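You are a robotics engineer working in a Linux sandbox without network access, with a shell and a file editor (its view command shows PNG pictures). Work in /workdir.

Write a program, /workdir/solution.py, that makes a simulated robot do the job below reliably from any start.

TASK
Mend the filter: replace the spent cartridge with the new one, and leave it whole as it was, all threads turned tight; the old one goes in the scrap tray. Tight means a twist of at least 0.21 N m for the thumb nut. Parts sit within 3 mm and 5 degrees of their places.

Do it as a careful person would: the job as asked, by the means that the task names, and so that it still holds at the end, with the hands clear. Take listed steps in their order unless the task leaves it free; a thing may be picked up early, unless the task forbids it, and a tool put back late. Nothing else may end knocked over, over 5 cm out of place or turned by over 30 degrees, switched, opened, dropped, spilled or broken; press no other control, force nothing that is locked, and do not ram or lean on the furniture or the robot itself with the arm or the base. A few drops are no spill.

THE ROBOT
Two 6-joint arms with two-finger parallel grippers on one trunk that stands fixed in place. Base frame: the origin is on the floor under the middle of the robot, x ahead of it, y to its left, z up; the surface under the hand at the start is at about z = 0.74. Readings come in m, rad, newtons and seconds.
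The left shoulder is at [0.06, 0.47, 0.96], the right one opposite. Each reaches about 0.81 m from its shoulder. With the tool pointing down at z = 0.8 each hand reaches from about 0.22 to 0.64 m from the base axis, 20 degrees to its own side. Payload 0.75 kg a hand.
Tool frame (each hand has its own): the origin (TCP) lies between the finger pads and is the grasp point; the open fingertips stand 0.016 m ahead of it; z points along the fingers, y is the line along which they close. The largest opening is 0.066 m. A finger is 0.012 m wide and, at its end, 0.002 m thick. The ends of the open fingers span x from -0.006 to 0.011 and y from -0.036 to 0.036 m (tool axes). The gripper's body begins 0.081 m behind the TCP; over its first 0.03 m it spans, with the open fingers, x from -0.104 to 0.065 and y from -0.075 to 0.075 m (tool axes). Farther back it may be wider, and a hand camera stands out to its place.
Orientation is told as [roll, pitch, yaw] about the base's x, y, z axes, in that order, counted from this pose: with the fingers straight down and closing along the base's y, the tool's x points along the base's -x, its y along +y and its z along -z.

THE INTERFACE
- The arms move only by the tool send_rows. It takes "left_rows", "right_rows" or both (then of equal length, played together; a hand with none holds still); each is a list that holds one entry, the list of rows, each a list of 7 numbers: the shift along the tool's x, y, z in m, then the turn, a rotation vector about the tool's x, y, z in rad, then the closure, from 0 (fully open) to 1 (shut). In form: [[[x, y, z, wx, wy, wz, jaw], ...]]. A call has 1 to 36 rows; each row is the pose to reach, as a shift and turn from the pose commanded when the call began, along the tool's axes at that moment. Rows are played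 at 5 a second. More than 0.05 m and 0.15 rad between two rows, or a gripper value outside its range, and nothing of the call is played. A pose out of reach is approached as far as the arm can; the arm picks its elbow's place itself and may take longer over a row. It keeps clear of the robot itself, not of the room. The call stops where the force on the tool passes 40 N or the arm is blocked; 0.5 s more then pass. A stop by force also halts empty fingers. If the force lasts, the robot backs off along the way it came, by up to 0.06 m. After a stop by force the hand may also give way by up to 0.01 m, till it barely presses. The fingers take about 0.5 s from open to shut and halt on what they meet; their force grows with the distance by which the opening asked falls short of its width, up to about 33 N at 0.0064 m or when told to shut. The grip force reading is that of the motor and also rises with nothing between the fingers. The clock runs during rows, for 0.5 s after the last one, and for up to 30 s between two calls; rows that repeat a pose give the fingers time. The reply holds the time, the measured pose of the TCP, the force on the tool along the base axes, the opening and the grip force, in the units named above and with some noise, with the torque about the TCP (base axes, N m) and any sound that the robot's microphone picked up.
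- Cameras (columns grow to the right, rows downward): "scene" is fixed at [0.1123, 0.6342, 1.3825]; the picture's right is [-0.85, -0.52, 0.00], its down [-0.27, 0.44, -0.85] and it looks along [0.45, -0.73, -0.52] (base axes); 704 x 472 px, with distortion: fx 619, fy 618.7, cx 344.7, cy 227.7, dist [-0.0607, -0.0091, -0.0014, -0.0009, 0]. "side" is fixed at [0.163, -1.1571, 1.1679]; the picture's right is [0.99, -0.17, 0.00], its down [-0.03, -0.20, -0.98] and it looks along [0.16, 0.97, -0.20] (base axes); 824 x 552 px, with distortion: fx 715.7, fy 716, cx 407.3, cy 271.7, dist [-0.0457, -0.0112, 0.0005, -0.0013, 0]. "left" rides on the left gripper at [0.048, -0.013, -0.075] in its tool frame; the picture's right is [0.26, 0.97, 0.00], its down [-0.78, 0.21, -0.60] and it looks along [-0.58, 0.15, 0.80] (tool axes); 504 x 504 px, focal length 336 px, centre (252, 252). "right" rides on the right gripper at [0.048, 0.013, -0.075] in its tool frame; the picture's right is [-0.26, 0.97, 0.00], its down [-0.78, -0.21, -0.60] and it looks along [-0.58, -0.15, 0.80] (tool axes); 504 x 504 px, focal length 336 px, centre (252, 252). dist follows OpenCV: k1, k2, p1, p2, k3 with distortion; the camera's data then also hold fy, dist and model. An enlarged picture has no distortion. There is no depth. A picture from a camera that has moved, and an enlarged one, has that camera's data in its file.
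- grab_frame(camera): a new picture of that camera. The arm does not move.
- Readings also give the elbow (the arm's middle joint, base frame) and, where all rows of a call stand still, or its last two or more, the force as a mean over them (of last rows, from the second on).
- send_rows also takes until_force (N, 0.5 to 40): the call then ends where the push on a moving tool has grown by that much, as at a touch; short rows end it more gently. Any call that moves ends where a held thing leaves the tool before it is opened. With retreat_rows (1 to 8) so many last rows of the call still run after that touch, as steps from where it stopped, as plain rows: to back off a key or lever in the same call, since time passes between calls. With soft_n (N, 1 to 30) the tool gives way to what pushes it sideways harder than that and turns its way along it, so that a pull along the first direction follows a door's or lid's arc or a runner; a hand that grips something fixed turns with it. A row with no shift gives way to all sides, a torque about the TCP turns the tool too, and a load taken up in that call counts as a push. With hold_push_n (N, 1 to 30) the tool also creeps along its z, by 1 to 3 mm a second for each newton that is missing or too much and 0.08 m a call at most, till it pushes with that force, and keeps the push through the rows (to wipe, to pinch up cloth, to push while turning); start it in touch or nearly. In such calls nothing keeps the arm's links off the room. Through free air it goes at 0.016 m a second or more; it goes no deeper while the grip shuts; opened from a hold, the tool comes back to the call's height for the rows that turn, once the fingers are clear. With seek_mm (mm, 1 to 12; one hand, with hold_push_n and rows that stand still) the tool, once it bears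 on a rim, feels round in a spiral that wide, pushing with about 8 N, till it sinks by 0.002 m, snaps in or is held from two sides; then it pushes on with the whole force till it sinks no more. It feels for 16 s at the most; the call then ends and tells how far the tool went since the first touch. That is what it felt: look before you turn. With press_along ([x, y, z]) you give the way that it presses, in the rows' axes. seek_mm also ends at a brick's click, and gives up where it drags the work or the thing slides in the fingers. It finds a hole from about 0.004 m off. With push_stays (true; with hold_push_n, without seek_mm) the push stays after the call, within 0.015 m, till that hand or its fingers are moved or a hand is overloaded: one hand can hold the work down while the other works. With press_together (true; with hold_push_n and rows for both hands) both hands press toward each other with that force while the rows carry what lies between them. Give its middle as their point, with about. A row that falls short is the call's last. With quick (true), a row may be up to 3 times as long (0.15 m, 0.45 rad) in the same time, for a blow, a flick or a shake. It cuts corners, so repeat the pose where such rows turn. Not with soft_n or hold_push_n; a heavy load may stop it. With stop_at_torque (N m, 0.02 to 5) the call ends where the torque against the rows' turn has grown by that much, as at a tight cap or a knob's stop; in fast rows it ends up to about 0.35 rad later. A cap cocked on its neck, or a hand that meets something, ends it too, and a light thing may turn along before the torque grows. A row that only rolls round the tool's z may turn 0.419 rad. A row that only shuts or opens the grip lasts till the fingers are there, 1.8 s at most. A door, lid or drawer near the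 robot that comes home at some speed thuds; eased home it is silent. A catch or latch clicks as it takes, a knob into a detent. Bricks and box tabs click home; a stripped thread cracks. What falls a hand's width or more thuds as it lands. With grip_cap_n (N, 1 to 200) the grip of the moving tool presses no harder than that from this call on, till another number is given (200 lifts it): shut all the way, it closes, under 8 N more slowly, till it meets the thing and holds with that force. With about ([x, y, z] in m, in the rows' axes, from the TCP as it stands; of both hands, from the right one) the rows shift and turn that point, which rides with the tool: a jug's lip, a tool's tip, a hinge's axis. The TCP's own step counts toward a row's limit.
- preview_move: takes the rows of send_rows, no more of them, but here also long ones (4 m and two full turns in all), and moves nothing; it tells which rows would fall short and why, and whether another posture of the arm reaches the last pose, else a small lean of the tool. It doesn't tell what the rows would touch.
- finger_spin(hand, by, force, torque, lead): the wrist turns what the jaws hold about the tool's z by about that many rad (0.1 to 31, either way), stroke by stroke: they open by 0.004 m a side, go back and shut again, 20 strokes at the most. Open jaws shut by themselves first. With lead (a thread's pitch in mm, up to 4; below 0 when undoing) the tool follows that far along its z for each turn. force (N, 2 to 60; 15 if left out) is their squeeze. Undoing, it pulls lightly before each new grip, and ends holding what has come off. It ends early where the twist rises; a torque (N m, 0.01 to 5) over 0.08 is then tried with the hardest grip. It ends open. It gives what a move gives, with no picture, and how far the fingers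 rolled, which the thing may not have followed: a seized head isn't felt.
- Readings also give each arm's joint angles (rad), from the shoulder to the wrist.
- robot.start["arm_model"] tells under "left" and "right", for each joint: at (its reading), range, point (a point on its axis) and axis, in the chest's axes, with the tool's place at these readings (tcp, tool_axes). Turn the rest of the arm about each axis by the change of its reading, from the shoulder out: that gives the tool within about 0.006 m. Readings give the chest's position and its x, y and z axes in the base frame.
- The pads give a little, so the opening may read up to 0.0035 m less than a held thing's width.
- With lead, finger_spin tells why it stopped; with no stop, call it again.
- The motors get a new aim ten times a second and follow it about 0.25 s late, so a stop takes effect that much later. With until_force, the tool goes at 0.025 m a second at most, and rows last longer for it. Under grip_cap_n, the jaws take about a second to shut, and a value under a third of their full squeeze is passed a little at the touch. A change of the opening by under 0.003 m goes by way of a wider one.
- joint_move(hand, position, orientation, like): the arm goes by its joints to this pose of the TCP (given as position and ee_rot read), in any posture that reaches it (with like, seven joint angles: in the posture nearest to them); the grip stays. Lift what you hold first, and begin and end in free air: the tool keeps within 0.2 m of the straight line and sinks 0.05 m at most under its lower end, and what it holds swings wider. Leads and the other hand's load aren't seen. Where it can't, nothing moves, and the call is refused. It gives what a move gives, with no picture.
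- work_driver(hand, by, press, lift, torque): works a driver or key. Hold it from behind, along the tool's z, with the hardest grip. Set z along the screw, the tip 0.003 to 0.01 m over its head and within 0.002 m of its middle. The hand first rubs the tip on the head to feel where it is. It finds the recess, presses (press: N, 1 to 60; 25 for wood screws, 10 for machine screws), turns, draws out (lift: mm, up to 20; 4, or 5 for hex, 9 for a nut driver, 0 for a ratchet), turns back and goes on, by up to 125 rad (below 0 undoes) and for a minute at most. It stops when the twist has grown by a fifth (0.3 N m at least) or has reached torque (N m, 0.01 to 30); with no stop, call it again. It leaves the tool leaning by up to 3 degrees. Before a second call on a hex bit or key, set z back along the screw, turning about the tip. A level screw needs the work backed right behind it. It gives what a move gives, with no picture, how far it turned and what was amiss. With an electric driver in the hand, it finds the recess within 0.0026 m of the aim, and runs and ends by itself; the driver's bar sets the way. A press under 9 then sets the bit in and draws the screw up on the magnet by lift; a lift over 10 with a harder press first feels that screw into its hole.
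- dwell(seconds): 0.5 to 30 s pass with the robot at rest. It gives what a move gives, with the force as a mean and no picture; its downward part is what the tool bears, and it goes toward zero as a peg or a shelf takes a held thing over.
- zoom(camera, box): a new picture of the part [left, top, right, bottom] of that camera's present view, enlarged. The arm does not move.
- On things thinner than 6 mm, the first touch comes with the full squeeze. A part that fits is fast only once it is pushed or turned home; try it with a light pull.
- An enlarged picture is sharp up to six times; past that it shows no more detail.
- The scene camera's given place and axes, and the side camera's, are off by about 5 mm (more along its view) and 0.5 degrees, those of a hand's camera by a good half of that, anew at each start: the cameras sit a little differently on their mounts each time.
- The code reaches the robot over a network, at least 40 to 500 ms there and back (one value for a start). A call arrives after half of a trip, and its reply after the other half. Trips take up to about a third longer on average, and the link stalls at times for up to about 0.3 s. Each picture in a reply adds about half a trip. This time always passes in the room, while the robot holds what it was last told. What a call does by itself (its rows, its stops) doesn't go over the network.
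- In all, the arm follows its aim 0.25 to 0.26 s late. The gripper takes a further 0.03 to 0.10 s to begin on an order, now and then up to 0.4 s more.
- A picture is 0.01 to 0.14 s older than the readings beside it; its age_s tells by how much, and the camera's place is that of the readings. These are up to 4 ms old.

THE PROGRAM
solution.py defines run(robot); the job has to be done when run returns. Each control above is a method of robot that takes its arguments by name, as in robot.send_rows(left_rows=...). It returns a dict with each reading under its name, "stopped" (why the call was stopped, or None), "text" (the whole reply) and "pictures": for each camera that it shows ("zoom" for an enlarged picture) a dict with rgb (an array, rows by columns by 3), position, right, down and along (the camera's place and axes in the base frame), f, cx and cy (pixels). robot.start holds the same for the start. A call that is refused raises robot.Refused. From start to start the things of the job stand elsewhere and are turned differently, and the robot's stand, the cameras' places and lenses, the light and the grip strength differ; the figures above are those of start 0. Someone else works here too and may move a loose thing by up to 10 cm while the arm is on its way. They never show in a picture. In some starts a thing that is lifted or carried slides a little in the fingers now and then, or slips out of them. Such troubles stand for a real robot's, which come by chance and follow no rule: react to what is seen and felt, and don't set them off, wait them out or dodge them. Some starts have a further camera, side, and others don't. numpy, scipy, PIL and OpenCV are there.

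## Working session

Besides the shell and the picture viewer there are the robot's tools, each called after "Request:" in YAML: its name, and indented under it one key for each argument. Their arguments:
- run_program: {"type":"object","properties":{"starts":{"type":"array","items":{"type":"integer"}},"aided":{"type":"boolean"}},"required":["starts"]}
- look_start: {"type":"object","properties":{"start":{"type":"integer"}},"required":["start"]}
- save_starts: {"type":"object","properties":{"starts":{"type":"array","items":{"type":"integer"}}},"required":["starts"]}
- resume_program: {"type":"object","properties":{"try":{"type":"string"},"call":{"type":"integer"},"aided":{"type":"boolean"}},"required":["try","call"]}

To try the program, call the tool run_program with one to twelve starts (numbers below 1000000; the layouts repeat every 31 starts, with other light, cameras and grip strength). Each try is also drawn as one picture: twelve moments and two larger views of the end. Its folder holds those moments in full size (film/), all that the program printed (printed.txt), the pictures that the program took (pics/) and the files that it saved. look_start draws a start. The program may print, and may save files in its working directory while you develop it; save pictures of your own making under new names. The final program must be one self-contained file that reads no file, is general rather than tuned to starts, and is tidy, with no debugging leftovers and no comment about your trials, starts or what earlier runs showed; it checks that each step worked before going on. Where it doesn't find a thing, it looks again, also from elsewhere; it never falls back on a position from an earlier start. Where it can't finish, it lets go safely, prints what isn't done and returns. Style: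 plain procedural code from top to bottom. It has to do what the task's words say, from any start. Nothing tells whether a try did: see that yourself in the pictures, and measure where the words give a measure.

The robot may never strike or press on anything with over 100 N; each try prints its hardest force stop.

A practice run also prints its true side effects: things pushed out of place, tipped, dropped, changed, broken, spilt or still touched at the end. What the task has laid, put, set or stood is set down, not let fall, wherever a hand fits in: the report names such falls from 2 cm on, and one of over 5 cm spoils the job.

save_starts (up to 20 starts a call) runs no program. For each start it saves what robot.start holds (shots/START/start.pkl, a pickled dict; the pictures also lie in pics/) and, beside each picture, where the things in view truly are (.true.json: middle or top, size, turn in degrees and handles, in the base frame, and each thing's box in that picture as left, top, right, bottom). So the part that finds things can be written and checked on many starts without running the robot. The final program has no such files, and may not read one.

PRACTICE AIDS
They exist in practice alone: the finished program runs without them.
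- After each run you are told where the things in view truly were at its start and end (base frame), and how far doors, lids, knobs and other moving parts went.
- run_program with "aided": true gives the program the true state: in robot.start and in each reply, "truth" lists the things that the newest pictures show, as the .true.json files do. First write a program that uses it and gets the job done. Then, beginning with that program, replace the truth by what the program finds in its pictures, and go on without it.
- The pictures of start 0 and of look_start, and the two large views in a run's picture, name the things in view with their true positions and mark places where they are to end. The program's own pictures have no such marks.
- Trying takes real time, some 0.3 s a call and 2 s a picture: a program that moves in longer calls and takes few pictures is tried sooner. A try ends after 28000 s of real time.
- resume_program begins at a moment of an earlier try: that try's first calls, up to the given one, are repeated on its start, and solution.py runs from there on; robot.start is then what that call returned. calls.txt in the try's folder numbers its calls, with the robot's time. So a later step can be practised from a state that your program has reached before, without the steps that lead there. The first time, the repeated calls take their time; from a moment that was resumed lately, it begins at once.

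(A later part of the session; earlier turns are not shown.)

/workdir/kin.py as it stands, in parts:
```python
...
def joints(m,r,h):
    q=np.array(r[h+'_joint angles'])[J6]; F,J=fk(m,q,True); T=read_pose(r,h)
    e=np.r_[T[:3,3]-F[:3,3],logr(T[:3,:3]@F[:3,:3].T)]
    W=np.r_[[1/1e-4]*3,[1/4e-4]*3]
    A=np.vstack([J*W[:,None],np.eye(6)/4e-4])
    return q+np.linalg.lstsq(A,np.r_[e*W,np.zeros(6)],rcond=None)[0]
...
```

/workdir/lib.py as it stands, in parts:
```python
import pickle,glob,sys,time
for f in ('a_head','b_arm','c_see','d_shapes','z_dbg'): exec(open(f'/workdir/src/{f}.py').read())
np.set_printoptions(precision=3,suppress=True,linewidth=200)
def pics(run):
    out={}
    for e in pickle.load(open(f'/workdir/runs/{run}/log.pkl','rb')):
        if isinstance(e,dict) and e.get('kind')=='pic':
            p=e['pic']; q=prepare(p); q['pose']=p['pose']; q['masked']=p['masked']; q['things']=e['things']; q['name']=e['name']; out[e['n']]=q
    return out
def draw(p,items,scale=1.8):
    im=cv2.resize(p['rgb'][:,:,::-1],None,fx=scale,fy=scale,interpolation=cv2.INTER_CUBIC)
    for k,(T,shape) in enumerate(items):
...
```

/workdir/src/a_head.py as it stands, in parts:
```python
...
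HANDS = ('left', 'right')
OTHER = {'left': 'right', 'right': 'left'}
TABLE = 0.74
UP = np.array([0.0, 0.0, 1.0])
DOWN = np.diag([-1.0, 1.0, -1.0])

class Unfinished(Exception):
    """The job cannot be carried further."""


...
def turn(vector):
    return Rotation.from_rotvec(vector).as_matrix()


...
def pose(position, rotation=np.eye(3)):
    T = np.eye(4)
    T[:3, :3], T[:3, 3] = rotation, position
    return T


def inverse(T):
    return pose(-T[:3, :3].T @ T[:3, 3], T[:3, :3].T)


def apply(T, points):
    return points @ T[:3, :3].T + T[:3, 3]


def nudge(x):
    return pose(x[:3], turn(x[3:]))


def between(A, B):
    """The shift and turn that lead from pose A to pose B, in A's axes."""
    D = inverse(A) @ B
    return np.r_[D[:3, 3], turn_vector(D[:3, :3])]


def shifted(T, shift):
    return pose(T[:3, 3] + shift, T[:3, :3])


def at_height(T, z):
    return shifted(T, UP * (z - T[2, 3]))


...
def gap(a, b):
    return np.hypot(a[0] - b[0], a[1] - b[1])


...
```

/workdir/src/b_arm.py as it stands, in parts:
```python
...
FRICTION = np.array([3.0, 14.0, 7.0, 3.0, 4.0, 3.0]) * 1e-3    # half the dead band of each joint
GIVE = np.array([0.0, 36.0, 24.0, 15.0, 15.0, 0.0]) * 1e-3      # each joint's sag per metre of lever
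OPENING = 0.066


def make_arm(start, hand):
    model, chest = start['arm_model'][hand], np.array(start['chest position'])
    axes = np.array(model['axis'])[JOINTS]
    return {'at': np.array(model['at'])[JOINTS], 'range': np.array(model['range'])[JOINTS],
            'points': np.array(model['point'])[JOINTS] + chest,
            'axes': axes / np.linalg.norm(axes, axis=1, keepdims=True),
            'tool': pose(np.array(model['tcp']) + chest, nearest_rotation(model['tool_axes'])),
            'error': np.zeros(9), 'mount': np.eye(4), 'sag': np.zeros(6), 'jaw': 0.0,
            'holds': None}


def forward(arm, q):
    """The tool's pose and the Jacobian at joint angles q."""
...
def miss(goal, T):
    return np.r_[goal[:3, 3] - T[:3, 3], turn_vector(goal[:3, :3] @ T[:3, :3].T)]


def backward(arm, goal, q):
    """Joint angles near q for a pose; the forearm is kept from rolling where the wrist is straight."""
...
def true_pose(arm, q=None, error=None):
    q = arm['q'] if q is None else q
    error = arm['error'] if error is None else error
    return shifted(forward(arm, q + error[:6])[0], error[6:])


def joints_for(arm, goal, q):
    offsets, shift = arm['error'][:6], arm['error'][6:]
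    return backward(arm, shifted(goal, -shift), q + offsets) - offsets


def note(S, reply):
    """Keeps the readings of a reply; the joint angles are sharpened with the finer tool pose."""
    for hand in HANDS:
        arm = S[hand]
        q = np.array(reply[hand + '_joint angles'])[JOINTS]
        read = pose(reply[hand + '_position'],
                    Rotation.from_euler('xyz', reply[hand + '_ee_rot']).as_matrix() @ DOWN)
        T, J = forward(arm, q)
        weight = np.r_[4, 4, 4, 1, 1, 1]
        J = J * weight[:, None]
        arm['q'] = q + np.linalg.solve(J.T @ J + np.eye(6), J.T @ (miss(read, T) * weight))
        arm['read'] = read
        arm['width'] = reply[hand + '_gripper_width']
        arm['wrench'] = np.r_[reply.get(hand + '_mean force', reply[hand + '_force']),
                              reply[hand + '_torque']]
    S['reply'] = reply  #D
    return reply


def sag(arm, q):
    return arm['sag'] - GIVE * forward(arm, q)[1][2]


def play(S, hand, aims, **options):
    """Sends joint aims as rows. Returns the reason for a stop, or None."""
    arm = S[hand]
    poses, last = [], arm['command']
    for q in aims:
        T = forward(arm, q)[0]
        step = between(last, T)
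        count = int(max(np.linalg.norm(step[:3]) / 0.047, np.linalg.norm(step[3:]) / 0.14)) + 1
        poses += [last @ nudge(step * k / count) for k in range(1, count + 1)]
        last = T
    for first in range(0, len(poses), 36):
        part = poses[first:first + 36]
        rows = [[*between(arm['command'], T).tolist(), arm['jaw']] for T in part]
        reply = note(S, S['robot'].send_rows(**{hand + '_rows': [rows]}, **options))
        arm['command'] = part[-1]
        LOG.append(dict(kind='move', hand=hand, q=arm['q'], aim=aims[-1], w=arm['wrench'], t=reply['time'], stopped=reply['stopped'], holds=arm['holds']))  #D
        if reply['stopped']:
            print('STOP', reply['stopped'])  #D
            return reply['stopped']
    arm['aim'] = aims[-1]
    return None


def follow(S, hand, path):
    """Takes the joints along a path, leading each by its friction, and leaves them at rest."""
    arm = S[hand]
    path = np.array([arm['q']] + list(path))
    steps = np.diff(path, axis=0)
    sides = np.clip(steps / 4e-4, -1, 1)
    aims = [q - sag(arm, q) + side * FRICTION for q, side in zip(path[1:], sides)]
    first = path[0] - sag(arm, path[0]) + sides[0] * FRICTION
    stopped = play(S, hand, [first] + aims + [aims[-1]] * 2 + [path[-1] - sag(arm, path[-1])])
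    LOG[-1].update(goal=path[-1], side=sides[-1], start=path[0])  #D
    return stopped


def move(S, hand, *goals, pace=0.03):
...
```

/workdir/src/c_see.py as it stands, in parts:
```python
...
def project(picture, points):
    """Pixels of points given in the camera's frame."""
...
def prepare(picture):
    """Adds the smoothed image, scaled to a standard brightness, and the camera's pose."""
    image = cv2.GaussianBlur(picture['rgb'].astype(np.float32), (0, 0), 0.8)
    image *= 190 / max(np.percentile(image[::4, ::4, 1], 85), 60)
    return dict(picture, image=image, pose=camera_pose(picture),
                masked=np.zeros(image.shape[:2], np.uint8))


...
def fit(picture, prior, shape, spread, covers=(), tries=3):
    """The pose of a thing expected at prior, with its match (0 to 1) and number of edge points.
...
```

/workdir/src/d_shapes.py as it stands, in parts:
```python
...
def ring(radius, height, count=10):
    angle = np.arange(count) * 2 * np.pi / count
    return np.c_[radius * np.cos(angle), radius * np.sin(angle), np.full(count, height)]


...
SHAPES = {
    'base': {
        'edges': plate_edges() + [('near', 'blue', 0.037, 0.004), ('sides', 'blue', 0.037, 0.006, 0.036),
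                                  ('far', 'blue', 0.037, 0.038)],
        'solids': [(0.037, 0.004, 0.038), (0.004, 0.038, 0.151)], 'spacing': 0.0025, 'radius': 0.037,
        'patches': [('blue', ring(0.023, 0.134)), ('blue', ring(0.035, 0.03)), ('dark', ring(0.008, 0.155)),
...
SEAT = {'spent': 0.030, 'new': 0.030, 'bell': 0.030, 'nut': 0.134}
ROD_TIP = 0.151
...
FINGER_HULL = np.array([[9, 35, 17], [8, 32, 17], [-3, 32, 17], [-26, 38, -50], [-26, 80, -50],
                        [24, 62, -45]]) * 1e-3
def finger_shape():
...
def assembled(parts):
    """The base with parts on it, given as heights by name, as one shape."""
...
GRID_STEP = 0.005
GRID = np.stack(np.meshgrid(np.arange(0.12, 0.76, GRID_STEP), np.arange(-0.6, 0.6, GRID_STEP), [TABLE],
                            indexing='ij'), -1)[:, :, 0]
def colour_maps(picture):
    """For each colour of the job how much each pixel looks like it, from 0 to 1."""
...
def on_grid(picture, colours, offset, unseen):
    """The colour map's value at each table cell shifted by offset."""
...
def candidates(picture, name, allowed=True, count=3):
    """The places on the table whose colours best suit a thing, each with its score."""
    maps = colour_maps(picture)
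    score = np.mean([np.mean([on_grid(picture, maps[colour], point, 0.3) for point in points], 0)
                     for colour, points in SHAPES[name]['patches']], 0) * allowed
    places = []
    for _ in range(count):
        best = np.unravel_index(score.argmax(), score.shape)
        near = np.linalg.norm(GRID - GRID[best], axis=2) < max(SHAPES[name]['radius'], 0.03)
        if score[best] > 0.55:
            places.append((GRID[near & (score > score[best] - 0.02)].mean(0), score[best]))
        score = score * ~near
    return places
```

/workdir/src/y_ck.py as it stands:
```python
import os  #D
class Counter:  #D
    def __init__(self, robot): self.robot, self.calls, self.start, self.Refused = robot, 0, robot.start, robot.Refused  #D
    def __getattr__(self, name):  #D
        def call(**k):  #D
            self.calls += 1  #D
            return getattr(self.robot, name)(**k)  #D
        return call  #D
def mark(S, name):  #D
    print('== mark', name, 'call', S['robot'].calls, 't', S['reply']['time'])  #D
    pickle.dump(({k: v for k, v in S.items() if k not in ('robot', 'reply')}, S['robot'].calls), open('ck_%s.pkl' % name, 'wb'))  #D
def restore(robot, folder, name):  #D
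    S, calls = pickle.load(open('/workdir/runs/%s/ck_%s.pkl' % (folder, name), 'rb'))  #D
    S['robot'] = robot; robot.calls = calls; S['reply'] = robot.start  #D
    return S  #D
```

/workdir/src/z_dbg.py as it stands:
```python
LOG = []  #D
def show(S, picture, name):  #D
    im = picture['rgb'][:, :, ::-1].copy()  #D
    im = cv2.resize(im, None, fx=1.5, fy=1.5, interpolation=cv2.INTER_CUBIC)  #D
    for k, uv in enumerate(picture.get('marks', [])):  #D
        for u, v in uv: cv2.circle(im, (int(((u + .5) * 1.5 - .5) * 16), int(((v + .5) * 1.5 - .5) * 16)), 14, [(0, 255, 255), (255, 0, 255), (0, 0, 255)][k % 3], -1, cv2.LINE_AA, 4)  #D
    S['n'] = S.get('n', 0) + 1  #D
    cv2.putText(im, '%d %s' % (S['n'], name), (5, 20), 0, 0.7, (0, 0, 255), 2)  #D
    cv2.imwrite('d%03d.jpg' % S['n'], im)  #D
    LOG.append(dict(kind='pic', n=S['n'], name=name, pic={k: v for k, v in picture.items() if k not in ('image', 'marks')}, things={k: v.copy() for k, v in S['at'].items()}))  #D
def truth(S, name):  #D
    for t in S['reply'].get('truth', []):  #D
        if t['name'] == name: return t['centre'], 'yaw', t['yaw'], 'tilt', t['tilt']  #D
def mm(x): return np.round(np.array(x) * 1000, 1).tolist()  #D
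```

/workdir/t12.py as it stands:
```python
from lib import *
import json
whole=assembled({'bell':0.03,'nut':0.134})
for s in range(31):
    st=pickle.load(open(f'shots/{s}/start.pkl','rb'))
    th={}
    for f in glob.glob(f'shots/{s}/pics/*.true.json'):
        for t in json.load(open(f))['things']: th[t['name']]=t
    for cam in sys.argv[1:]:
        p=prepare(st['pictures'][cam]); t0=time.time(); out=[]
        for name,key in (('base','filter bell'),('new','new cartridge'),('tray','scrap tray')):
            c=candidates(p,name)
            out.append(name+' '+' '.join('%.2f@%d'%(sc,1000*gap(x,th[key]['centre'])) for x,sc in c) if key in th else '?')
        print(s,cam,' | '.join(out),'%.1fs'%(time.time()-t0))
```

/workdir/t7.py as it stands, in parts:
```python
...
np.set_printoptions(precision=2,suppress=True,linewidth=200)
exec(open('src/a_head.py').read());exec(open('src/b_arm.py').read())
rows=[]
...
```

```bash
cd /workdir && export OPENBLAS_NUM_THREADS=1 && python3 - <<'E'
s=open('src/b_arm.py').read()
head=s[:s.index("def sag(arm, q):")]
head=head.replace("""            'error': np.zeros(9), 'mount': np.eye(4), 'sag': np.zeros(6), 'jaw': 0.0,
            'holds': None}""","""            'error': np.zeros(9), 'mount': np.eye(4), 'jaw': 0.0, 'holds': None}""")
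head=head.replace("OPENING = 0.066\n","OPENING = 0.066\nREACH = 0.598       # from shoulder to wrist\nSAFE_HEIGHT = TABLE + 0.2\n")
head=head.replace("""                              reply[hand + '_torque']]
""","""                              reply[hand + '_torque']]
        if arm['holds']:
            S['at'][arm['holds']] = true_pose(arm) @ arm['grip']
""")
tail='''def sag(arm, q):
    return -GIVE * forward(arm, q)[1][2]


def heading(arm, position):
    away = position[..., :2] - arm['points'][1, :2]
    return np.arctan2(away[..., 1], away[..., 0])


def tool_pose(arm, position, tilt):
    """The tool at a position, pointing down and leaning away from its shoulder by tilt."""
    return pose(position, turn(UP * heading(arm, position)) @ turn([0, -tilt, 0]) @ DOWN)


def stretch(arm, T):
    """How far the wrist is from the shoulder with the tool at T."""
    return np.linalg.norm(T[:3, 3] - 0.2 * T[:3, 2] - arm['error'][6:] - arm['points'][1])


def least_tilt(arm, position):
    """The least tilt with which the arm reaches a position with some ease."""
    return next((tilt for tilt in np.arange(0, 1.3, 0.01)
                 if stretch(arm, tool_pose(arm, position, tilt)) < REACH - 0.012), 1.3)


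def within_reach(arm, T, pivot):
    """The pose T, leant about a pivot by as little as brings it within reach."""
    sideways = turn(UP * heading(arm, T[:3, 3]))[:, 1]
    for extra in np.arange(0, 1.0, 0.004):
        leant = pose(pivot, turn(-extra * sideways)) @ pose(-pivot) @ T
        if stretch(arm, leant) < REACH:
            break
    return leant


def swing(S, hand, T):
    """Goes to a pose by the joints. After that the commanded pose is known."""
    arm = S[hand]
    angles = Rotation.from_matrix(T[:3, :3] @ DOWN).as_euler('xyz')
    aim = backward(arm, T, arm['q'])
    note(S, S['robot'].joint_move(hand=hand, position=T[:3, 3].tolist(), orientation=angles.tolist(),
                                  like=np.insert(aim, 2, 0.0).tolist()))
    arm.update(command=T, aim=aim, astray=False)


def send(S, hand, rows, **options):
    """Sends rows and keeps track of the commanded pose. Returns the reason for a stop, or None."""
    arm = S[hand]
    reply = note(S, S['robot'].send_rows(**{hand + '_rows': [np.array(rows).tolist()]}, **options))
    if reply['stopped']:
        print('STOP', reply['stopped'], reply['time'])  #D
        arm.update(command=forward(arm, arm['q'] - sag(arm, arm['q']))[0], astray=True)
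    else:
        arm.update(command=arm['command'] @ nudge(np.array(rows[-1][:6])), jaw=rows[-1][6])
    arm['aim'] = backward(arm, arm['command'], arm['q'])
    LOG.append(dict(kind='move', hand=hand, q=arm['q'], aim=arm['aim'], w=arm['wrench'], t=reply['time'], stopped=reply['stopped'], holds=arm['holds'], width=arm['width'], text=reply['text'] if reply['stopped'] or 'sound' in reply['text'] else ''))  #D
    if 'sound' in reply['text']: print('SOUND', reply.get('sound'), reply['time'])  #D
    return reply['stopped']


def follow(S, hand, path):
    """Takes the joints along a path, leading each by its friction, and leaves them at rest."""
    arm = S[hand]
    path = np.array([arm['q']] + path)
    leads = np.clip(np.diff(path, axis=0) / 4e-4, -1, 1) * FRICTION
    aims = [q - sag(arm, q) + lead for q, lead in zip(path, [leads[0], *leads])]
    poses, last = [], arm['command']
    for q in aims + [aims[-1], aims[-1], aims[-1] - leads[-1]]:
        step = between(last, forward(arm, q)[0])
        count = int(max(np.linalg.norm(step[:3]) / 0.047, np.linalg.norm(step[3:]) / 0.14)) + 1
        poses += [last @ nudge(step * k / count) for k in range(1, count + 1)]
        last = poses[-1]
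    for first in range(0, len(poses), 36):
        stopped = send(S, hand, [[*between(arm['command'], T), arm['jaw']] for T in poses[first:first + 36]])
        if stopped:
            return stopped
    return None


def move(S, hand, *goals, pace=0.03):
    """Moves the true tool in straight lines through the goals, by at most pace a row."""
    arm = S[hand]
    T, q, path = true_pose(arm), arm['q'], []
    for goal in goals:
        step = between(T, goal)
        count = int(max(np.linalg.norm(step[:3]) / pace, np.linalg.norm(step[3:]) / 0.11)) + 1
        for k in range(1, count + 1):
            waypoint = T @ nudge(step * k / count)
            q = joints_for(arm, within_reach(arm, waypoint, waypoint[:3, 3]), q)
            path.append(q)
        T = goal
    return follow(S, hand, path)


def settle(S, hand, goal, within=0.0015, tries=3):
    """Repeats a move until the readings agree with the goal; its height may be twice as far off."""
    for _ in range(tries):
        if np.linalg.norm((goal - true_pose(S[hand]))[:3, 3] * [1, 1, 0.5]) < within:
            break
        move(S, hand, goal, pace=0.012)


def travel(S, hand, goal):
    """Takes an empty hand to a pose by a way that leads over everything on the table."""
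    arm = S[hand]
    here = true_pose(arm)
    ways = [at_height(T, SAFE_HEIGHT) for T in (here, goal) if T[2, 3] < SAFE_HEIGHT]
    if arm['astray']:
        move(S, hand, at_height(here, max(here[2, 3], SAFE_HEIGHT)))
        swing(S, hand, tool_pose(arm, arm['read'][:3, 3] + 0.02 * UP, 0.1 + least_tilt(arm, arm['read'][:3, 3])))
        ways = [at_height(goal, max(goal[2, 3], SAFE_HEIGHT))]
    elif gap(here[:3, 3], goal[:3, 3]) < 0.03:
        ways = []
    move(S, hand, *ways, goal)


def set_jaw(S, hand, jaw):
    send(S, hand, [[0, 0, 0, 0, 0, 0, jaw]] * 3)
    S[hand]['jaw'] = jaw
    return S[hand]['width']


def roll(S, hand, steps, **options):
    """Rows of (rise, roll, jaw), counted from the pose now commanded."""
    up = S[hand]['command'][:3, :3].T @ UP
    return send(S, hand, [[*(up * rise), 0, 0, angle, jaw] for rise, angle, jaw in steps], **options)


def sweep(start, end, step=0.41):
    count = int(abs(end - start) / step) + 1
    return start + (end - start) * np.arange(1, count + 1) / count


'''
open('src/b_arm.py','w').write(head+tail)
s=open('src/d_shapes.py').read()
s=s.replace("""    score = np.mean([np.mean([on_grid(picture, maps[colour], point, 0.3) for point in points], 0)
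                     for colour, points in SHAPES[name]['patches']], 0) * allowed
""","""    shares = [np.mean([on_grid(picture, maps[colour], point, 0.3) for point in points], 0)
              for colour, points in SHAPES[name]['patches']]
    score = np.prod(shares, 0) ** (1 / len(shares)) * allowed
""").replace("score[best] > 0.55","score[best] > 0.5")
open('src/d_shapes.py','w').write(s+"\n\n")
E
cat > src/e_look.py <<'E'
# ---------------------------------------------------------------- looking

# Doubt about an arm's six joint offsets and its shift, before and after it has first seen the filter.
FIRST_DOUBT = np.array([0.012, 0.012, 0.012, 0.03, 0.03, 0.045, 0.015, 0.015, 0.003])
LATER_DOUBT = np.array([0.003, 0.003, 0.003, 0.008, 0.008, 0.008, 0.002, 0.002, 0.002])


def calibrate_mount(S, hand):
    """Finds from the open fingers how the camera really sits on the hand."""
    arm = S[hand]
    picture = prepare(S['robot'].grab_frame(camera=hand)['pictures'][hand])
    T, match, _ = fit(picture, arm['read'], finger_shape(), np.diag([0.003] * 3 + [0.002] * 3), tries=4)
    print('mount', hand, mm(between(arm['read'], T)), round(match, 2))  #D
    if match > arm.get('mount match', 0.4):
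        arm['mount'], arm['mount match'] = inverse(T) @ arm['read'], match
    return match


def photo(S, hand):
    """A picture from a hand, with the camera's corrected pose and the fingers masked."""
    arm = S[hand]
    picture = prepare(S['robot'].grab_frame(camera=hand)['pictures'][hand])
    picture['on tool'] = arm['mount'] @ inverse(forward(arm, arm['q'])[0]) @ picture['pose']
    picture['pose'] = true_pose(arm) @ picture['on tool']
    for side in (1, -1):
        corners = (FINGER_HULL + [0, (arm['width'] - OPENING) / 2, 0]) * [1, side, 1]
        pixels = project(picture, apply(inverse(picture['on tool']), corners))
        hull = cv2.convexHull(np.clip(pixels, -3e4, 3e4).astype(np.int32))
        cv2.fillConvexPoly(picture['masked'], hull, 1)
        cv2.polylines(picture['masked'], [hull], True, 1, 5)
    return picture


def covers(S, *ignored):
    """What may hide an edge: the solids of all known things but the ignored ones."""
    return [(T, SHAPES[name]['solids']) for name, T in S['at'].items() if name not in ignored]


def locate_hand(S, hand, picture, doubt=LATER_DOUBT):
    """Corrects the arm's error from where the filter shows in its picture. Tells whether it did."""
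    arm, base = S[hand], S['at']['base']

    def apparent(error):
        return picture['pose'] @ inverse(true_pose(arm, error=error) @ picture['on tool']) @ base

    A = np.stack([between(base, apparent(arm['error'] + e)) / 1e-5 for e in 1e-5 * np.eye(9)], 1) * doubt
    T, match, count = fit(picture, base, assembled(S['mounted']), np.linalg.cholesky(A @ A.T),
                          covers(S, 'base', *S['mounted']), tries=5 if doubt is FIRST_DOUBT else 2)
    before = true_pose(arm)  #D
    good = match > 0.33 and count > 100
    if good:
        for _ in range(3):
            arm['error'] = arm['error'] + doubt * (np.linalg.pinv(A) @ between(apparent(arm['error']), T))
        picture['pose'] = true_pose(arm) @ picture['on tool']
    print('  hand', hand, 'fix', mm(miss(true_pose(arm), before)), 'match %.2f' % match, count); show(S, picture, 'locate')  #D
    return good


def outlook(arm, angle):
    """A pose high over the table, turned by angle from straight ahead toward the robot's middle."""
    shoulder = arm['points'][1]
    ahead = np.array([np.cos(angle), -np.sign(shoulder[1]) * np.sin(angle), 0])
    return tool_pose(arm, shoulder * [1, 1, 0] + 0.3 * ahead + UP * (TABLE + 0.29), -0.15)


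def sight(S, hand, tilt, doubt=LATER_DOUBT):
    """Brings an empty hand to a view of the filter and corrects the arm's error there."""
    arm, foot = S[hand], S['at']['base'][:3, 3]
    ahead = turn(UP * heading(arm, foot))[:, 0]
    for back, height in ((0.04, 0.2), (0.09, 0.24), (0.14, 0.22)):
        back += 0.05 * (doubt is FIRST_DOUBT) + 0.9 * height * np.tan(min(tilt, 0.7))
        travel(S, hand, tool_pose(arm, foot - back * ahead + UP * height, min(tilt, 0.7)))
        if locate_hand(S, hand, photo(S, hand), doubt):
            return
    raise Unfinished('the %s hand cannot make out the filter' % hand)


def spot_filter(S, picture):
    """Takes the filter's place from a picture, if it shows there."""
    spread = np.diag([0.008, 0.008, 0.004, 0.025, 0.025, 0.15])
    fits = [fit(picture, pose(place, turn(UP * yaw)), assembled(S['mounted']), spread, tries=1)
            for place, _ in candidates(picture, 'base', count=2) for yaw in np.arange(-1.2, 1.8, 0.4)]
    T, match, count = max(fits, key=lambda result: result[1] * result[2], default=(None, 0, 0))
    print('filter', T if T is None else mm(T[:3, 3]), round(match, 2), count)  #D
    if match < 0.38 or count < 200:
        return False
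    eye, ray = picture['pose'][:3, 3], T[:3, 3] - picture['pose'][:3, 3]
    S['at']['base'] = pose(eye + ray * (TABLE - eye[2]) / ray[2], turn(UP * np.arctan2(T[1, 0], T[0, 0])))
    for name, z in S['mounted'].items():
        S['at'][name] = shifted(S['at']['base'], UP * z)
    return True


def find_filter(S):
    if spot_filter(S, prepare(S['robot'].grab_frame(camera='scene')['pictures']['scene'])):
        return
    for hand in HANDS:
        for angle in (0.6, 1.0, 0.2):
            travel(S, hand, outlook(S[hand], angle))
            if spot_filter(S, photo(S, hand)):
                return
        park(S, hand)
    raise Unfinished('the filter was not found')


def measure(S, picture, name, expected, doubt):
    """The pose of a part that stands within about doubt of where it is expected, or None."""
    spread = np.diag([doubt, doubt, 0.003, 0.015, 0.015, 1e-4])
    T, match, count = fit(picture, expected, SHAPES[name], spread, covers(S, name), tries=2)
    print('  see', name, mm(miss(T, expected))[:5], 'match %.2f' % match, count)  #D
    off = between(expected, T)
    if match < 0.36 or count < 40 or abs(off[2]) > 0.012 or np.linalg.norm(off[3:]) > 0.1:
        return None
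    return pose(T[:3, 3])


def spot_thing(S, picture, name):
    """Takes the place of a thing that stands on the table from a picture, if it shows there."""
    allowed = np.linalg.norm(GRID - S['at']['base'][:3, 3], axis=2) > 0.05
    if name in S['at']:
        allowed &= np.linalg.norm((GRID - S['at'][name][:3, 3])[..., :2], axis=2) < (0.13 if name == 'nut' else 1)
    for place, score in candidates(picture, name, allowed):
        print('  candidate', name, mm(place), round(score, 2))  #D
        T = (pose(place) if score > 0.85 else None) if name == 'tray' else measure(S, picture, name, pose(place), 0.006)
        if T is not None:
            S['at'][name] = at_height(T, TABLE)
            return True
    return False


def survey(S, hand, wanted=None):
    """Looks over a hand's side of the table: notes where it is bare, and finds what is wanted.

    With one thing wanted the look ends as soon as that is found.
    """
    arm = S[hand]
    angles = [1.0, 0.6, 0.2]
    if wanted in S['at']:
        angles.sort(key=lambda angle: abs(angle - abs(heading(arm, S['at'][wanted][:3, 3]))))
    for angle in angles:
        travel(S, hand, outlook(arm, angle))
        picture = photo(S, hand)
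        S['bare'] |= on_grid(picture, colour_maps(picture)['table'], 0, 0.0) > 0.5
        names = [wanted] if wanted else [name for name in ('new', 'tray') if name not in S['at']]
        found = [name for name in names if spot_thing(S, picture, name)]
        show(S, picture, 'survey')  #D
        if wanted in found:
            return True
    return False


def find(S, hand, name):
    """Finds a thing on the table anew, with this hand's camera or else with the other's."""
    for looker in (hand, OTHER[hand]):
        found = survey(S, looker, name)
        if looker != hand:
            park(S, looker)
        if found:
            return
        park(S, looker)
    raise Unfinished('the %s was not found' % NAMES[name])


def park(S, hand):
    travel(S, hand, outlook(S[hand], 0.5))


def free_spot(S, hand, needs):
    """A bare place within the hand's reach that keeps the needed distances from other things."""
    arm, foot = S[hand], S['at']['base'][:3, 3]
    bare = cv2.morphologyEx(S['bare'].astype(np.uint8), cv2.MORPH_CLOSE, np.ones((3, 3), np.uint8))
    room = cv2.distanceTransform(bare, cv2.DIST_L2, 5) * GRID_STEP
    span = np.linalg.norm(GRID[..., :2] - arm['points'][1, :2], axis=2)
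    margins = [1.5 * (room - 0.065), span - 0.28, 3 * (0.56 - span)]
    margins += [np.linalg.norm((GRID - S['at'][name][:3, 3])[..., :2], axis=2) - need for name, need in needs.items()]
    score = np.minimum(np.min(margins, 0), 0.015) - 0.05 * np.linalg.norm(GRID - foot, axis=2)
    best = np.unravel_index(score.argmax(), score.shape)
    print('spot', mm(GRID[best] - foot), 'margins', mm([m[best] for m in margins])); LOG.append(dict(kind='bare', bare=S['bare'].copy(), spot=GRID[best]))  #D
    if room[best] < 0.04:
        raise Unfinished('there is no free place on the table')
    return GRID[best]


E
cat > src/f_hand.py <<'E'
# ---------------------------------------------------------------- handling

PAD_AHEAD = 0.007       # from the TCP to the middle of the pads
CARRY = 0.167           # height of a carried part's foot over the table
# For each part the heights of its foot at which it has to slip over something on its way down.
LEDGES = {'new': (ROD_TIP, 0.040), 'bell': (0.124, 0.054, 0.038), 'nut': (ROD_TIP,)}


def grasp_pose(arm, name, foot, tilt):
    T = tool_pose(arm, foot + UP * SHAPES[name]['pad'], tilt) @ pose([0, 0, -PAD_AHEAD])
    return within_reach(arm, T, foot + UP * SHAPES[name]['pad'])


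def holding(arm, foot):
    """The tool's pose that has the held part upright, as far as the arm reaches, on a given foot."""
    T = pose(foot) @ inverse(arm['grip'])
    for _ in range(2):
        yaw = heading(arm, T[:3, 3]) - np.arctan2(-T[0, 1], T[1, 1])
        T = pose(foot, turn(UP * yaw)) @ pose(-foot) @ T
    return within_reach(arm, T, foot)


def best_hand(S, name, *places):
    """The hand that carries a part between the places with the least tilt, and that tilt."""
    top = UP * (CARRY + SHAPES[name]['pad'] + PAD_AHEAD)
    tilts = {hand: max(least_tilt(S[hand], place + top) for place in places) for hand in HANDS}
    hand = min(HANDS, key=lambda h: (tilts[h], gap(S[h]['points'][1], places[0])))
    return hand, max(tilts[hand], 0.15)


def has_hold(arm, name):
    return -0.006 < arm['width'] - 2 * SHAPES[name]['radius'] < 0.003


def take_hold(S, hand, name, foot):
    """Notes that the shut fingers hold a part, which they have centred between them."""
    arm = S[hand]
    tool = true_pose(arm)
    across = tool[:3, 1]
    foot = foot - across * (across @ (foot + UP * SHAPES[name]['pad'] - tool[:3, 3]))
    arm['grip'] = inverse(tool) @ pose(foot, turn(UP * np.arctan2(-across[0], across[1])))
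    arm['holds'] = name
    S['mounted'].pop(name, None)


def check_grip(S, hand):
    """Makes sure that the part is still held, and measures how it now sits in the fingers."""
    arm = S[hand]
    name = arm['holds']
    if not has_hold(arm, name):
        arm['holds'] = None
        show(S, photo(S, hand), 'lost')  #D
        raise Slipped(name)
    picture = photo(S, hand)
    spread = np.diag([0.002, 0.0007, 0.003, 0.015, 0.04, 1e-4])
    spread[:2, 3:5] = SHAPES[name]['pad'] * np.array([[0, -spread[4, 4]], [spread[3, 3], 0]])
    for widen in (1, 3):
        T, match, count = fit(picture, S['at'][name], SHAPES[name], spread * widen, tries=2)
        print('  grip', name, mm(between(S['at'][name], T))[:5], 'match %.2f' % match, count, 'w %.4f' % arm['width'])  #D
        if match > 0.36:
            arm['grip'], S['at'][name] = inverse(true_pose(arm)) @ T, T
            break
    show(S, picture, 'grip'); tell(S, name)  #D
    return picture


def close_in(S, hand, name, tilt):
    """Brings the open fingers round a part, looking at each stage. Tells whether it was there."""
    arm = S[hand]
    for away, doubt in ((0.03, 0.008), (0.03, 0.004), (0.0, 0.002)):
        foot = S['at'][name][:3, 3]
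        goal = shifted(grasp_pose(arm, name, foot, tilt) @ pose([0, 0, -away]), UP * away)
        if doubt > 0.005:
            travel(S, hand, goal)
        elif away and gap(goal[:3, 3], true_pose(arm)[:3, 3]) < 0.003:
            continue
        else:
            settle(S, hand, goal, 0.002, 2)
        picture = photo(S, hand)
        seen = measure(S, picture, name, S['at'][name], doubt)
        show(S, picture, name)  #D
        if seen is None:
            return False
        S['at'][name] = seen
    settle(S, hand, grasp_pose(arm, name, S['at'][name][:3, 3], tilt), 0.002, 2)
    return True


def pick(S, hand, name, tilt):
    """Takes a part, wherever it stands, and lifts it straight up to the carrying height."""
    arm = S[hand]
    for _ in range(4):
        if close_in(S, hand, name, tilt):
            foot = S['at'][name][:3, 3]
            set_jaw(S, hand, 1.0)
            if has_hold(arm, name):
                take_hold(S, hand, name, foot)
                tell(S, name)  #D
                move(S, hand, holding(arm, np.r_[foot[:2], TABLE + CARRY]), pace=0.015)
                check_grip(S, hand)
                return
            set_jaw(S, hand, 0.0)
        if name in S['mounted']:
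            S['at'][name] = shifted(S['at']['base'], UP * S['mounted'][name])
            sight(S, hand, tilt)
        else:
            find(S, hand, name)
    raise Unfinished('the %s could not be picked up' % NAMES[name])


def carry(S, hand, place):
    """Carries the held part to above a place."""
    move(S, hand, holding(S[hand], np.r_[place[:2], TABLE + CARRY]), pace=0.02)
    return check_grip(S, hand)


def let_go(S, hand, tilt=None):
    """Opens the fingers, draws them off the part and measures where that stands."""
    arm = S[hand]
    name, arm['holds'] = arm['holds'], None
    S['at'][name] = pose(S['at'][name][:3, 3])
    set_jaw(S, hand, 0.0)
    move(S, hand, shifted(true_pose(arm) @ pose([0, 0, -0.025]), UP * 0.03), pace=0.015)
    picture = photo(S, hand)
    seen = measure(S, picture, name, S['at'][name], 0.004)
    show(S, picture, 'left ' + name); tell(S, name)  #D
    return seen


def set_down(S, hand, place):
    """Stands the held part on a place."""
    arm = S[hand]
    name = arm['holds']
    carry(S, hand, place)
    move(S, hand, holding(arm, place + UP * 0.025), pace=0.02)
    check_grip(S, hand)
    move(S, hand, holding(arm, place - UP * 0.002), pace=0.006)
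    print('  down', mm(S['at'][name][:3, 3] - place), np.round(arm['wrench'], 2))  #D
    seen = let_go(S, hand)
    if seen is not None:
        S['at'][name] = seen
    return seen is not None


def lower_past(S, hand, ledge, end):
    """Lowers the held part along the rod from just over a ledge to the height end.

    Where it comes down on the ledge instead, it is lifted and tried a little to the side.
    """
    arm, axis = S[hand], S['at']['base'][:3, 3]
    name = arm['holds']
    asides = [np.zeros(3)] * 2 + list(ring(0.0018, 0.0, 5)) + list(ring(0.0034, 0.0, 8))
    for aside in asides:
        move(S, hand, holding(arm, axis + aside + UP * (ledge + 0.007)), pace=0.012)
        check_grip(S, hand)
        settle(S, hand, holding(arm, axis + aside + UP * (ledge + 0.007)))
        move(S, hand, holding(arm, axis + aside + UP * end), pace=0.004)
        height = S['at'][name][2, 3] - TABLE
        print('  past', name, ledge, mm(S['at'][name][:3, 3] - axis), np.round(arm['wrench'], 2)); tell(S, name)  #D
        if height < ledge - 0.005:
            return
    raise Unfinished('the %s does not go on' % NAMES[name])


def put_on(S, hand):
    """Takes the held part down the rod as far as it goes."""
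    name = S[hand]['holds']
    carry(S, hand, S['at']['base'][:3, 3])
    for ledge in LEDGES[name]:
        lower_past(S, hand, ledge, ledge - 0.012)


def seat(S, hand):
    """Presses the held part home, lets go and makes sure that it sits at its height."""
    arm, axis = S[hand], S['at']['base'][:3, 3]
    name = arm['holds']
    move(S, hand, holding(arm, axis + UP * (SEAT[name] - 0.008)), pace=0.004)
    print('  seat', name, mm(S['at'][name][:3, 3] - axis), np.round(arm['wrench'], 2))  #D
    move(S, hand, holding(arm, axis + UP * SEAT[name]), pace=0.004)
    seen = let_go(S, hand)
    S['mounted'][name] = SEAT[name]
    S['at'][name] = shifted(S['at']['base'], UP * SEAT[name])
    return seen is not None and abs(seen[2, 3] - TABLE - SEAT[name]) < 0.004


# ---------------------------------------------------------------- the thumb nut

STROKE = 2.7            # the wrist rolls from this angle on one side to the same on the other
LOOSE = 0.3             # the jaw's closure between strokes
TURNING_HEIGHT = 0.159  # of the TCP over the table; the pads stay on the nut's head all along the thread


def turning_pose(S, hand):
    position = S['at']['base'][:3, 3] + UP * TURNING_HEIGHT
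    return within_reach(S[hand], tool_pose(S[hand], position, 0.0), position - UP * PAD_AHEAD)


def reach_for_nut(S, hand):
    """Sets the open fingers round the nut on the rod, the wrist's axis along the rod."""
    for rise in (0.03, 0.0):
        goal = shifted(turning_pose(S, hand), UP * rise)
        if rise:
            travel(S, hand, goal)
        settle(S, hand, goal, 0.002)
        locate_hand(S, hand, photo(S, hand))
    settle(S, hand, turning_pose(S, hand), 0.001, 4)


def regrip(S, hand, rise, angle, push):
    """Opens, rolls the wrist to an angle, shuts, and leads the command up by push."""
    arm = S[hand]
    back = angle + arm['aim'][5]
    steps = [(rise, 0, arm['jaw']), (rise, 0, LOOSE)] + [(rise, a, LOOSE) for a in sweep(0, back)]
    roll(S, hand, steps + [(rise, back, LOOSE), (rise, back, 1.0), (rise + push, back, 1.0)])
    if not has_hold(arm, 'nut'):
        raise Unfinished('the fingers missed the thumb nut')


def unscrew(S, hand):
    """Undoes the nut under a light pull until that pull lifts it, and takes it off the rod."""
    arm, axis, pull = S[hand], S['at']['base'][:3, 3], 0.011
    reach_for_nut(S, hand)
    for stroke in range(16):
        regrip(S, hand, -pull if stroke else 0.0, STROKE, pull)
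        gripped_at = true_pose(arm)[2, 3]
        roll(S, hand, [(0, a, 1.0) for a in sweep(0, -2 * STROKE)] + [(0, -2 * STROKE, 1.0)] * 2)
        print('  undo', stroke, mm(true_pose(arm)[:3, 3] - axis), mm(gripped_at - TABLE), 'w %.4f' % arm['width'], np.round(arm['wrench'], 2)); tell(S, 'nut')  #D
        if arm['wrench'][2] > -5.0:
            break
    else:
        raise Unfinished('the thumb nut does not come off')
    tool = true_pose(arm)
    rolled = pose(np.zeros(3), turn([0, 0, -arm['q'][5]]))
    move(S, hand, shifted(tool, UP * 0.028), pace=0.006)
    roll(S, hand, [(0, a, 1.0) for a in sweep(0, arm['aim'][5])])
    take_hold(S, hand, 'nut', true_pose(arm)[:3, 3] - UP * 0.02)
    check_grip(S, hand)


def screw(S, hand):
    """Runs the nut down the thread and tightens it. Returns the twist that it then stands."""
    arm, axis, push = S[hand], S['at']['base'][:3, 3], 0.006
    arm['holds'] = None
    for stroke in range(14):
        if stroke:
            regrip(S, hand, push if stroke > 1 else 0.006, -STROKE, -push)
        end = STROKE + arm['aim'][5]
        stopped = roll(S, hand, [(0, a, 1.0) for a in sweep(0, end)], stop_at_torque=0.12, grip_cap_n=15)
        print('  on', stroke, mm(true_pose(arm)[:3, 3] - axis), 'q7 %.2f' % arm['q'][5], 'w %.4f' % arm['width'], np.round(arm['wrench'], 2)); tell(S, 'nut')  #D
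        if stopped:
            break
    else:
        raise Unfinished('the thumb nut does not run down')
    mark(S, 'snug')  #D
    roll(S, hand, [(0, 0, 1.0)] * 4, grip_cap_n=200)
    for _ in range(25):
        print('  tight', mm(true_pose(arm)[:3, 3] - axis), 'q7 %.3f' % arm['q'][5], 'w %.4f' % arm['width'], np.round(arm['wrench'], 2)); tell(S, 'nut')  #D
        if arm['wrench'][5] > 0.33:
            break
        roll(S, hand, [(0, 0.04, 1.0)] * 3)
    twist = arm['wrench'][5]
    set_jaw(S, hand, 0.0)
    return twist


E
cat > src/g_job.py <<'E'
# ---------------------------------------------------------------- the job

def prepare_arms(S):
    start = S['robot'].start
    for hand in HANDS:
        S[hand] = make_arm(start, hand)
    note(S, start)
    for hand in HANDS:
        swing(S, hand, outlook(S[hand], 0.5))
        calibrate_mount(S, hand)


def look_round(S):
    find_filter(S)
    first = best_hand(S, 'nut', S['at']['base'][:3, 3])[0]
    for hand in (OTHER[first], first):
        sight(S, hand, 0.05, FIRST_DOUBT)
        calibrate_mount(S, hand)
        locate_hand(S, hand, photo(S, hand))
        print(mm(S[hand]['error']))  #D
        survey(S, hand)
        if hand != first:
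            park(S, hand)
    for name in ('new', 'tray'):
        if name not in S['at']:
            find(S, first, name)
    print({k: mm(T[:3, 3]) for k, T in S['at'].items()})  #D


def take_turn(S, hand):
    if S.get('working') not in (None, hand):
        park(S, OTHER[hand])
    S['working'] = hand


def remove_nut(S):
    hand = best_hand(S, 'nut', S['at']['base'][:3, 3])[0]
    take_turn(S, hand)
    place = free_spot(S, hand, {'base': 0.16, 'new': 0.15, 'tray': 0.16})
    unscrew(S, hand)
    set_down(S, hand, place)


def remove_bell(S):
    foot = S['at']['base'][:3, 3]
    hand = best_hand(S, 'bell', foot)[0]
    take_turn(S, hand)
    place = free_spot(S, hand, {'base': 0.13, 'new': 0.12, 'tray': 0.14, 'nut': 0.085})
    tilt = best_hand(S, 'bell', foot, place)[1]
    sight(S, hand, tilt)
    pick(S, hand, 'bell', tilt)
    set_down(S, hand, place)


def scrap_spent(S):
    hand, tilt = best_hand(S, 'spent', S['at']['base'][:3, 3], S['at']['tray'][:3, 3])
    take_turn(S, hand)
    find(S, hand, 'tray')
    sight(S, hand, tilt)
    pick(S, hand, 'spent', tilt)
    set_down(S, hand, S['at']['tray'][:3, 3] + UP * 0.004)


def fit_part(S, name):
    hand, tilt = best_hand(S, name, S['at']['base'][:3, 3], S['at'][name][:3, 3])
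    take_turn(S, hand)
    sight(S, hand, tilt)
    pick(S, hand, name, tilt)
    put_on(S, hand)
    print('seated', seat(S, hand))  #D


def fit_nut(S):
    hand = best_hand(S, 'nut', S['at']['base'][:3, 3])[0]
    take_turn(S, hand)
    sight(S, hand, 0.0)
    pick(S, hand, 'nut', 0.0)
    put_on(S, hand)
    mark(S, 'nut_on')  #D
    print('twist', screw(S, hand))  #D
    park(S, hand)


def job(robot):
    S = {'robot': robot, 'at': {}, 'mounted': {name: SEAT[name] for name in ('spent', 'bell', 'nut')},
         'bare': np.zeros(GRID.shape[:2], bool)}
    prepare_arms(S)
    for k, step in enumerate([look_round, remove_nut, remove_bell, scrap_spent, lambda S: fit_part(S, 'new'), lambda S: fit_part(S, 'bell'), fit_nut]):
        step(S)
        mark(S, 'step%d' % k)  #D


def run(robot):
    try: job(Counter(robot))
    finally: pickle.dump(LOG, open('log.pkl', 'wb'))
E
python3 - <<'E'
s=open('/workdir/src/a_head.py').read()
s=s.replace('''class Unfinished(Exception):
    """The job cannot be carried further."""
''','''NAMES = {'base': 'filter', 'nut': 'thumb nut', 'bell': 'filter bell', 'spent': 'spent cartridge',
         'new': 'new cartridge', 'tray': 'scrap tray'}


class Unfinished(Exception):
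    """The job cannot be carried further."""


class Slipped(Exception):
    """A part has left the fingers."""
''').replace("1.0])\n\n\nNAMES","1.0])\nNAMES")
open('/workdir/src/a_head.py','w').write(s)
s=open('/workdir/src/z_dbg.py').read()
s+="""def tell(S, name):  #D
    t = truth(S, NAMES[name])  #D
    if t and 'base' in S['at']:  #D
        S['true base'] = S.get('true base', [x['centre'] for x in S['robot'].start.get('truth', []) if x['name'] == 'filter bell'][:1] or [[0, 0]])  #D
        mine = apply(S['at'][name], UP * SHAPES[name]['height'] / 2) - S['at']['base'][:3, 3]  #D
        true = np.array(t[0]) - np.r_[S['true base'][0][:2], TABLE]  #D
        print('      TRUE', name, mm(true), 'yaw', t[2], 'tilt', t[4], 'mine-true', mm(mine - true), 't', S['reply']['time'], flush=True)  #D
"""
s=s.replace("pic={k: v for k, v in picture.items() if k not in ('image', 'marks')}","pic={k: (cv2.imencode('.png', v)[1] if k in ('rgb', 'masked') else v) for k, v in picture.items() if k not in ('image', 'marks')}")
open('/workdir/src/z_dbg.py','w').write(s)
s=open('/workdir/lib.py').read()
s=s.replace("p=e['pic']; q=prepare(p)","p=e['pic']\n            for k in ('rgb','masked'):\n                if p[k].ndim==1 or p[k].shape[1]==1: p[k]=cv2.imdecode(p[k],-1)\n            q=prepare(p)").replace("'d_shapes','z_dbg'","'d_shapes','e_look','f_hand','z_dbg'")
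open('/workdir/lib.py','w').write(s)
E
cat > mk.sh <<'E'
#!/bin/bash
cd /workdir; cat src/a_head.py src/y_ck.py src/z_dbg.py src/b_arm.py src/c_see.py src/d_shapes.py src/e_look.py src/f_hand.py src/g_job.py "$@" > solution.py; python3 -m py_compile solution.py
E
./mk.sh; python3 t12.py scene | cut -c1-150 | head -31
```

```text
0 scene base 0.85@7 0.54@36 | new 0.72@12 0.58@354 0.57@338 | tray 0.97@7 0.70@81 0.2s
1 scene base 0.75@7 0.53@70 | new 0.82@6 0.71@222 0.70@102 | tray 0.68@30 0.2s
2 scene base 0.82@9 | new 0.85@5 0.63@630 0.63@642 | tray 0.96@11 0.64@65 0.2s
3 scene base 0.77@5 | new 0.70@14 0.68@190 0.67@106 | tray 0.90@8 0.2s
4 scene base 0.65@3 0.50@64 | new 0.81@4 0.66@282 0.66@354 | tray 0.58@21 0.2s
5 scene base 0.77@5 | new 0.67@18 0.66@167 0.62@166 | tray 1.00@6 0.67@81 0.2s
6 scene base 0.69@7 | new 0.91@8 0.63@36 0.61@28 | tray 0.99@5 0.58@60 0.2s
7 scene base 0.84@26 | new 0.81@17 0.64@404 0.61@400 | tray 0.99@18 0.2s
8 scene base 0.83@9 0.53@42 | new 0.84@6 0.60@30 0.58@383 | tray 1.00@8 0.51@75 0.2s
9 scene base 0.73@14 | new 0.71@12 0.66@328 0.66@271 | tray 0.92@29 0.2s
10 scene base 0.76@21 0.58@53 | new 0.66@177 0.65@15 0.63@189 | tray 1.00@15 0.58@76 0.2s
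11 scene base 0.77@6 | new 0.77@7 0.70@276 0.68@286 | tray 1.00@12 0.67@80 0.2s
12 scene base 0.61@10 | new 0.81@11 0.72@388 0.70@285 | tray 0.75@13 0.2s
13 scene base 0.84@2 0.52@39 | new 0.86@7 0.66@426 0.62@442 | tray 0.99@1 0.54@65 0.2s
14 scene base 0.75@5 0.52@60 | new 0.91@8 0.75@130 0.75@238 | tray 0.70@17 0.2s
15 scene base 0.80@15 | new 0.65@397 0.61@15 0.60@304 | tray 0.85@35 0.2s
16 scene base 0.80@3 | new 0.88@2 0.64@267 0.63@186 | tray 0.94@10 0.62@65 0.2s
17 scene base 0.78@3 0.54@66 | new 0.86@8 0.66@30 0.65@318 | tray 0.62@18 0.2s
18 scene base 0.81@13 0.51@26 | new 0.76@16 0.66@394 0.64@417 | tray 0.83@46 0.2s
19 scene base 0.82@5 0.50@61 | new 0.89@10 0.73@373 0.72@269 | tray 0.70@20 0.2s
20 scene base 0.69@8 | new 0.90@3 0.65@288 0.64@27 | tray 0.87@19 0.2s
21 scene base 0.82@5 0.54@66 | new 0.79@8 0.70@188 0.68@81 | tray  0.2s
22 scene base 0.76@7 | new 0.82@11 0.61@17 0.59@73 | tray 1.00@33 0.53@47 0.2s
23 scene base 0.80@8 | new 0.82@3 0.67@166 0.65@210 | tray 0.79@28 0.2s
24 scene base 0.84@10 0.51@57 | new 0.88@3 0.65@25 0.64@267 | tray 0.66@3 0.2s
25 scene base 0.78@13 | new 0.80@4 0.63@219 0.60@28 | tray 1.00@4 0.53@75 0.2s
26 scene base 0.82@23 0.55@12 | new 0.65@378 0.62@363 0.59@438 | tray 0.98@7 0.62@90 0.2s
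27 scene base 0.85@23 0.51@64 | new 0.84@16 0.64@560 0.62@553 | tray 0.65@43 0.2s
28 scene base 0.68@14 0.50@90 | new 0.82@6 0.71@404 0.65@469 | tray 0.67@30 0.2s
29 scene base 0.77@20 0.52@78 | new 0.89@23 0.71@230 0.66@151 | tray 0.81@33 0.2s
30 scene base 0.82@12 0.52@40 | new 0.80@14 0.61@292 0.60@308 | tray 0.62@35 0.2s
```

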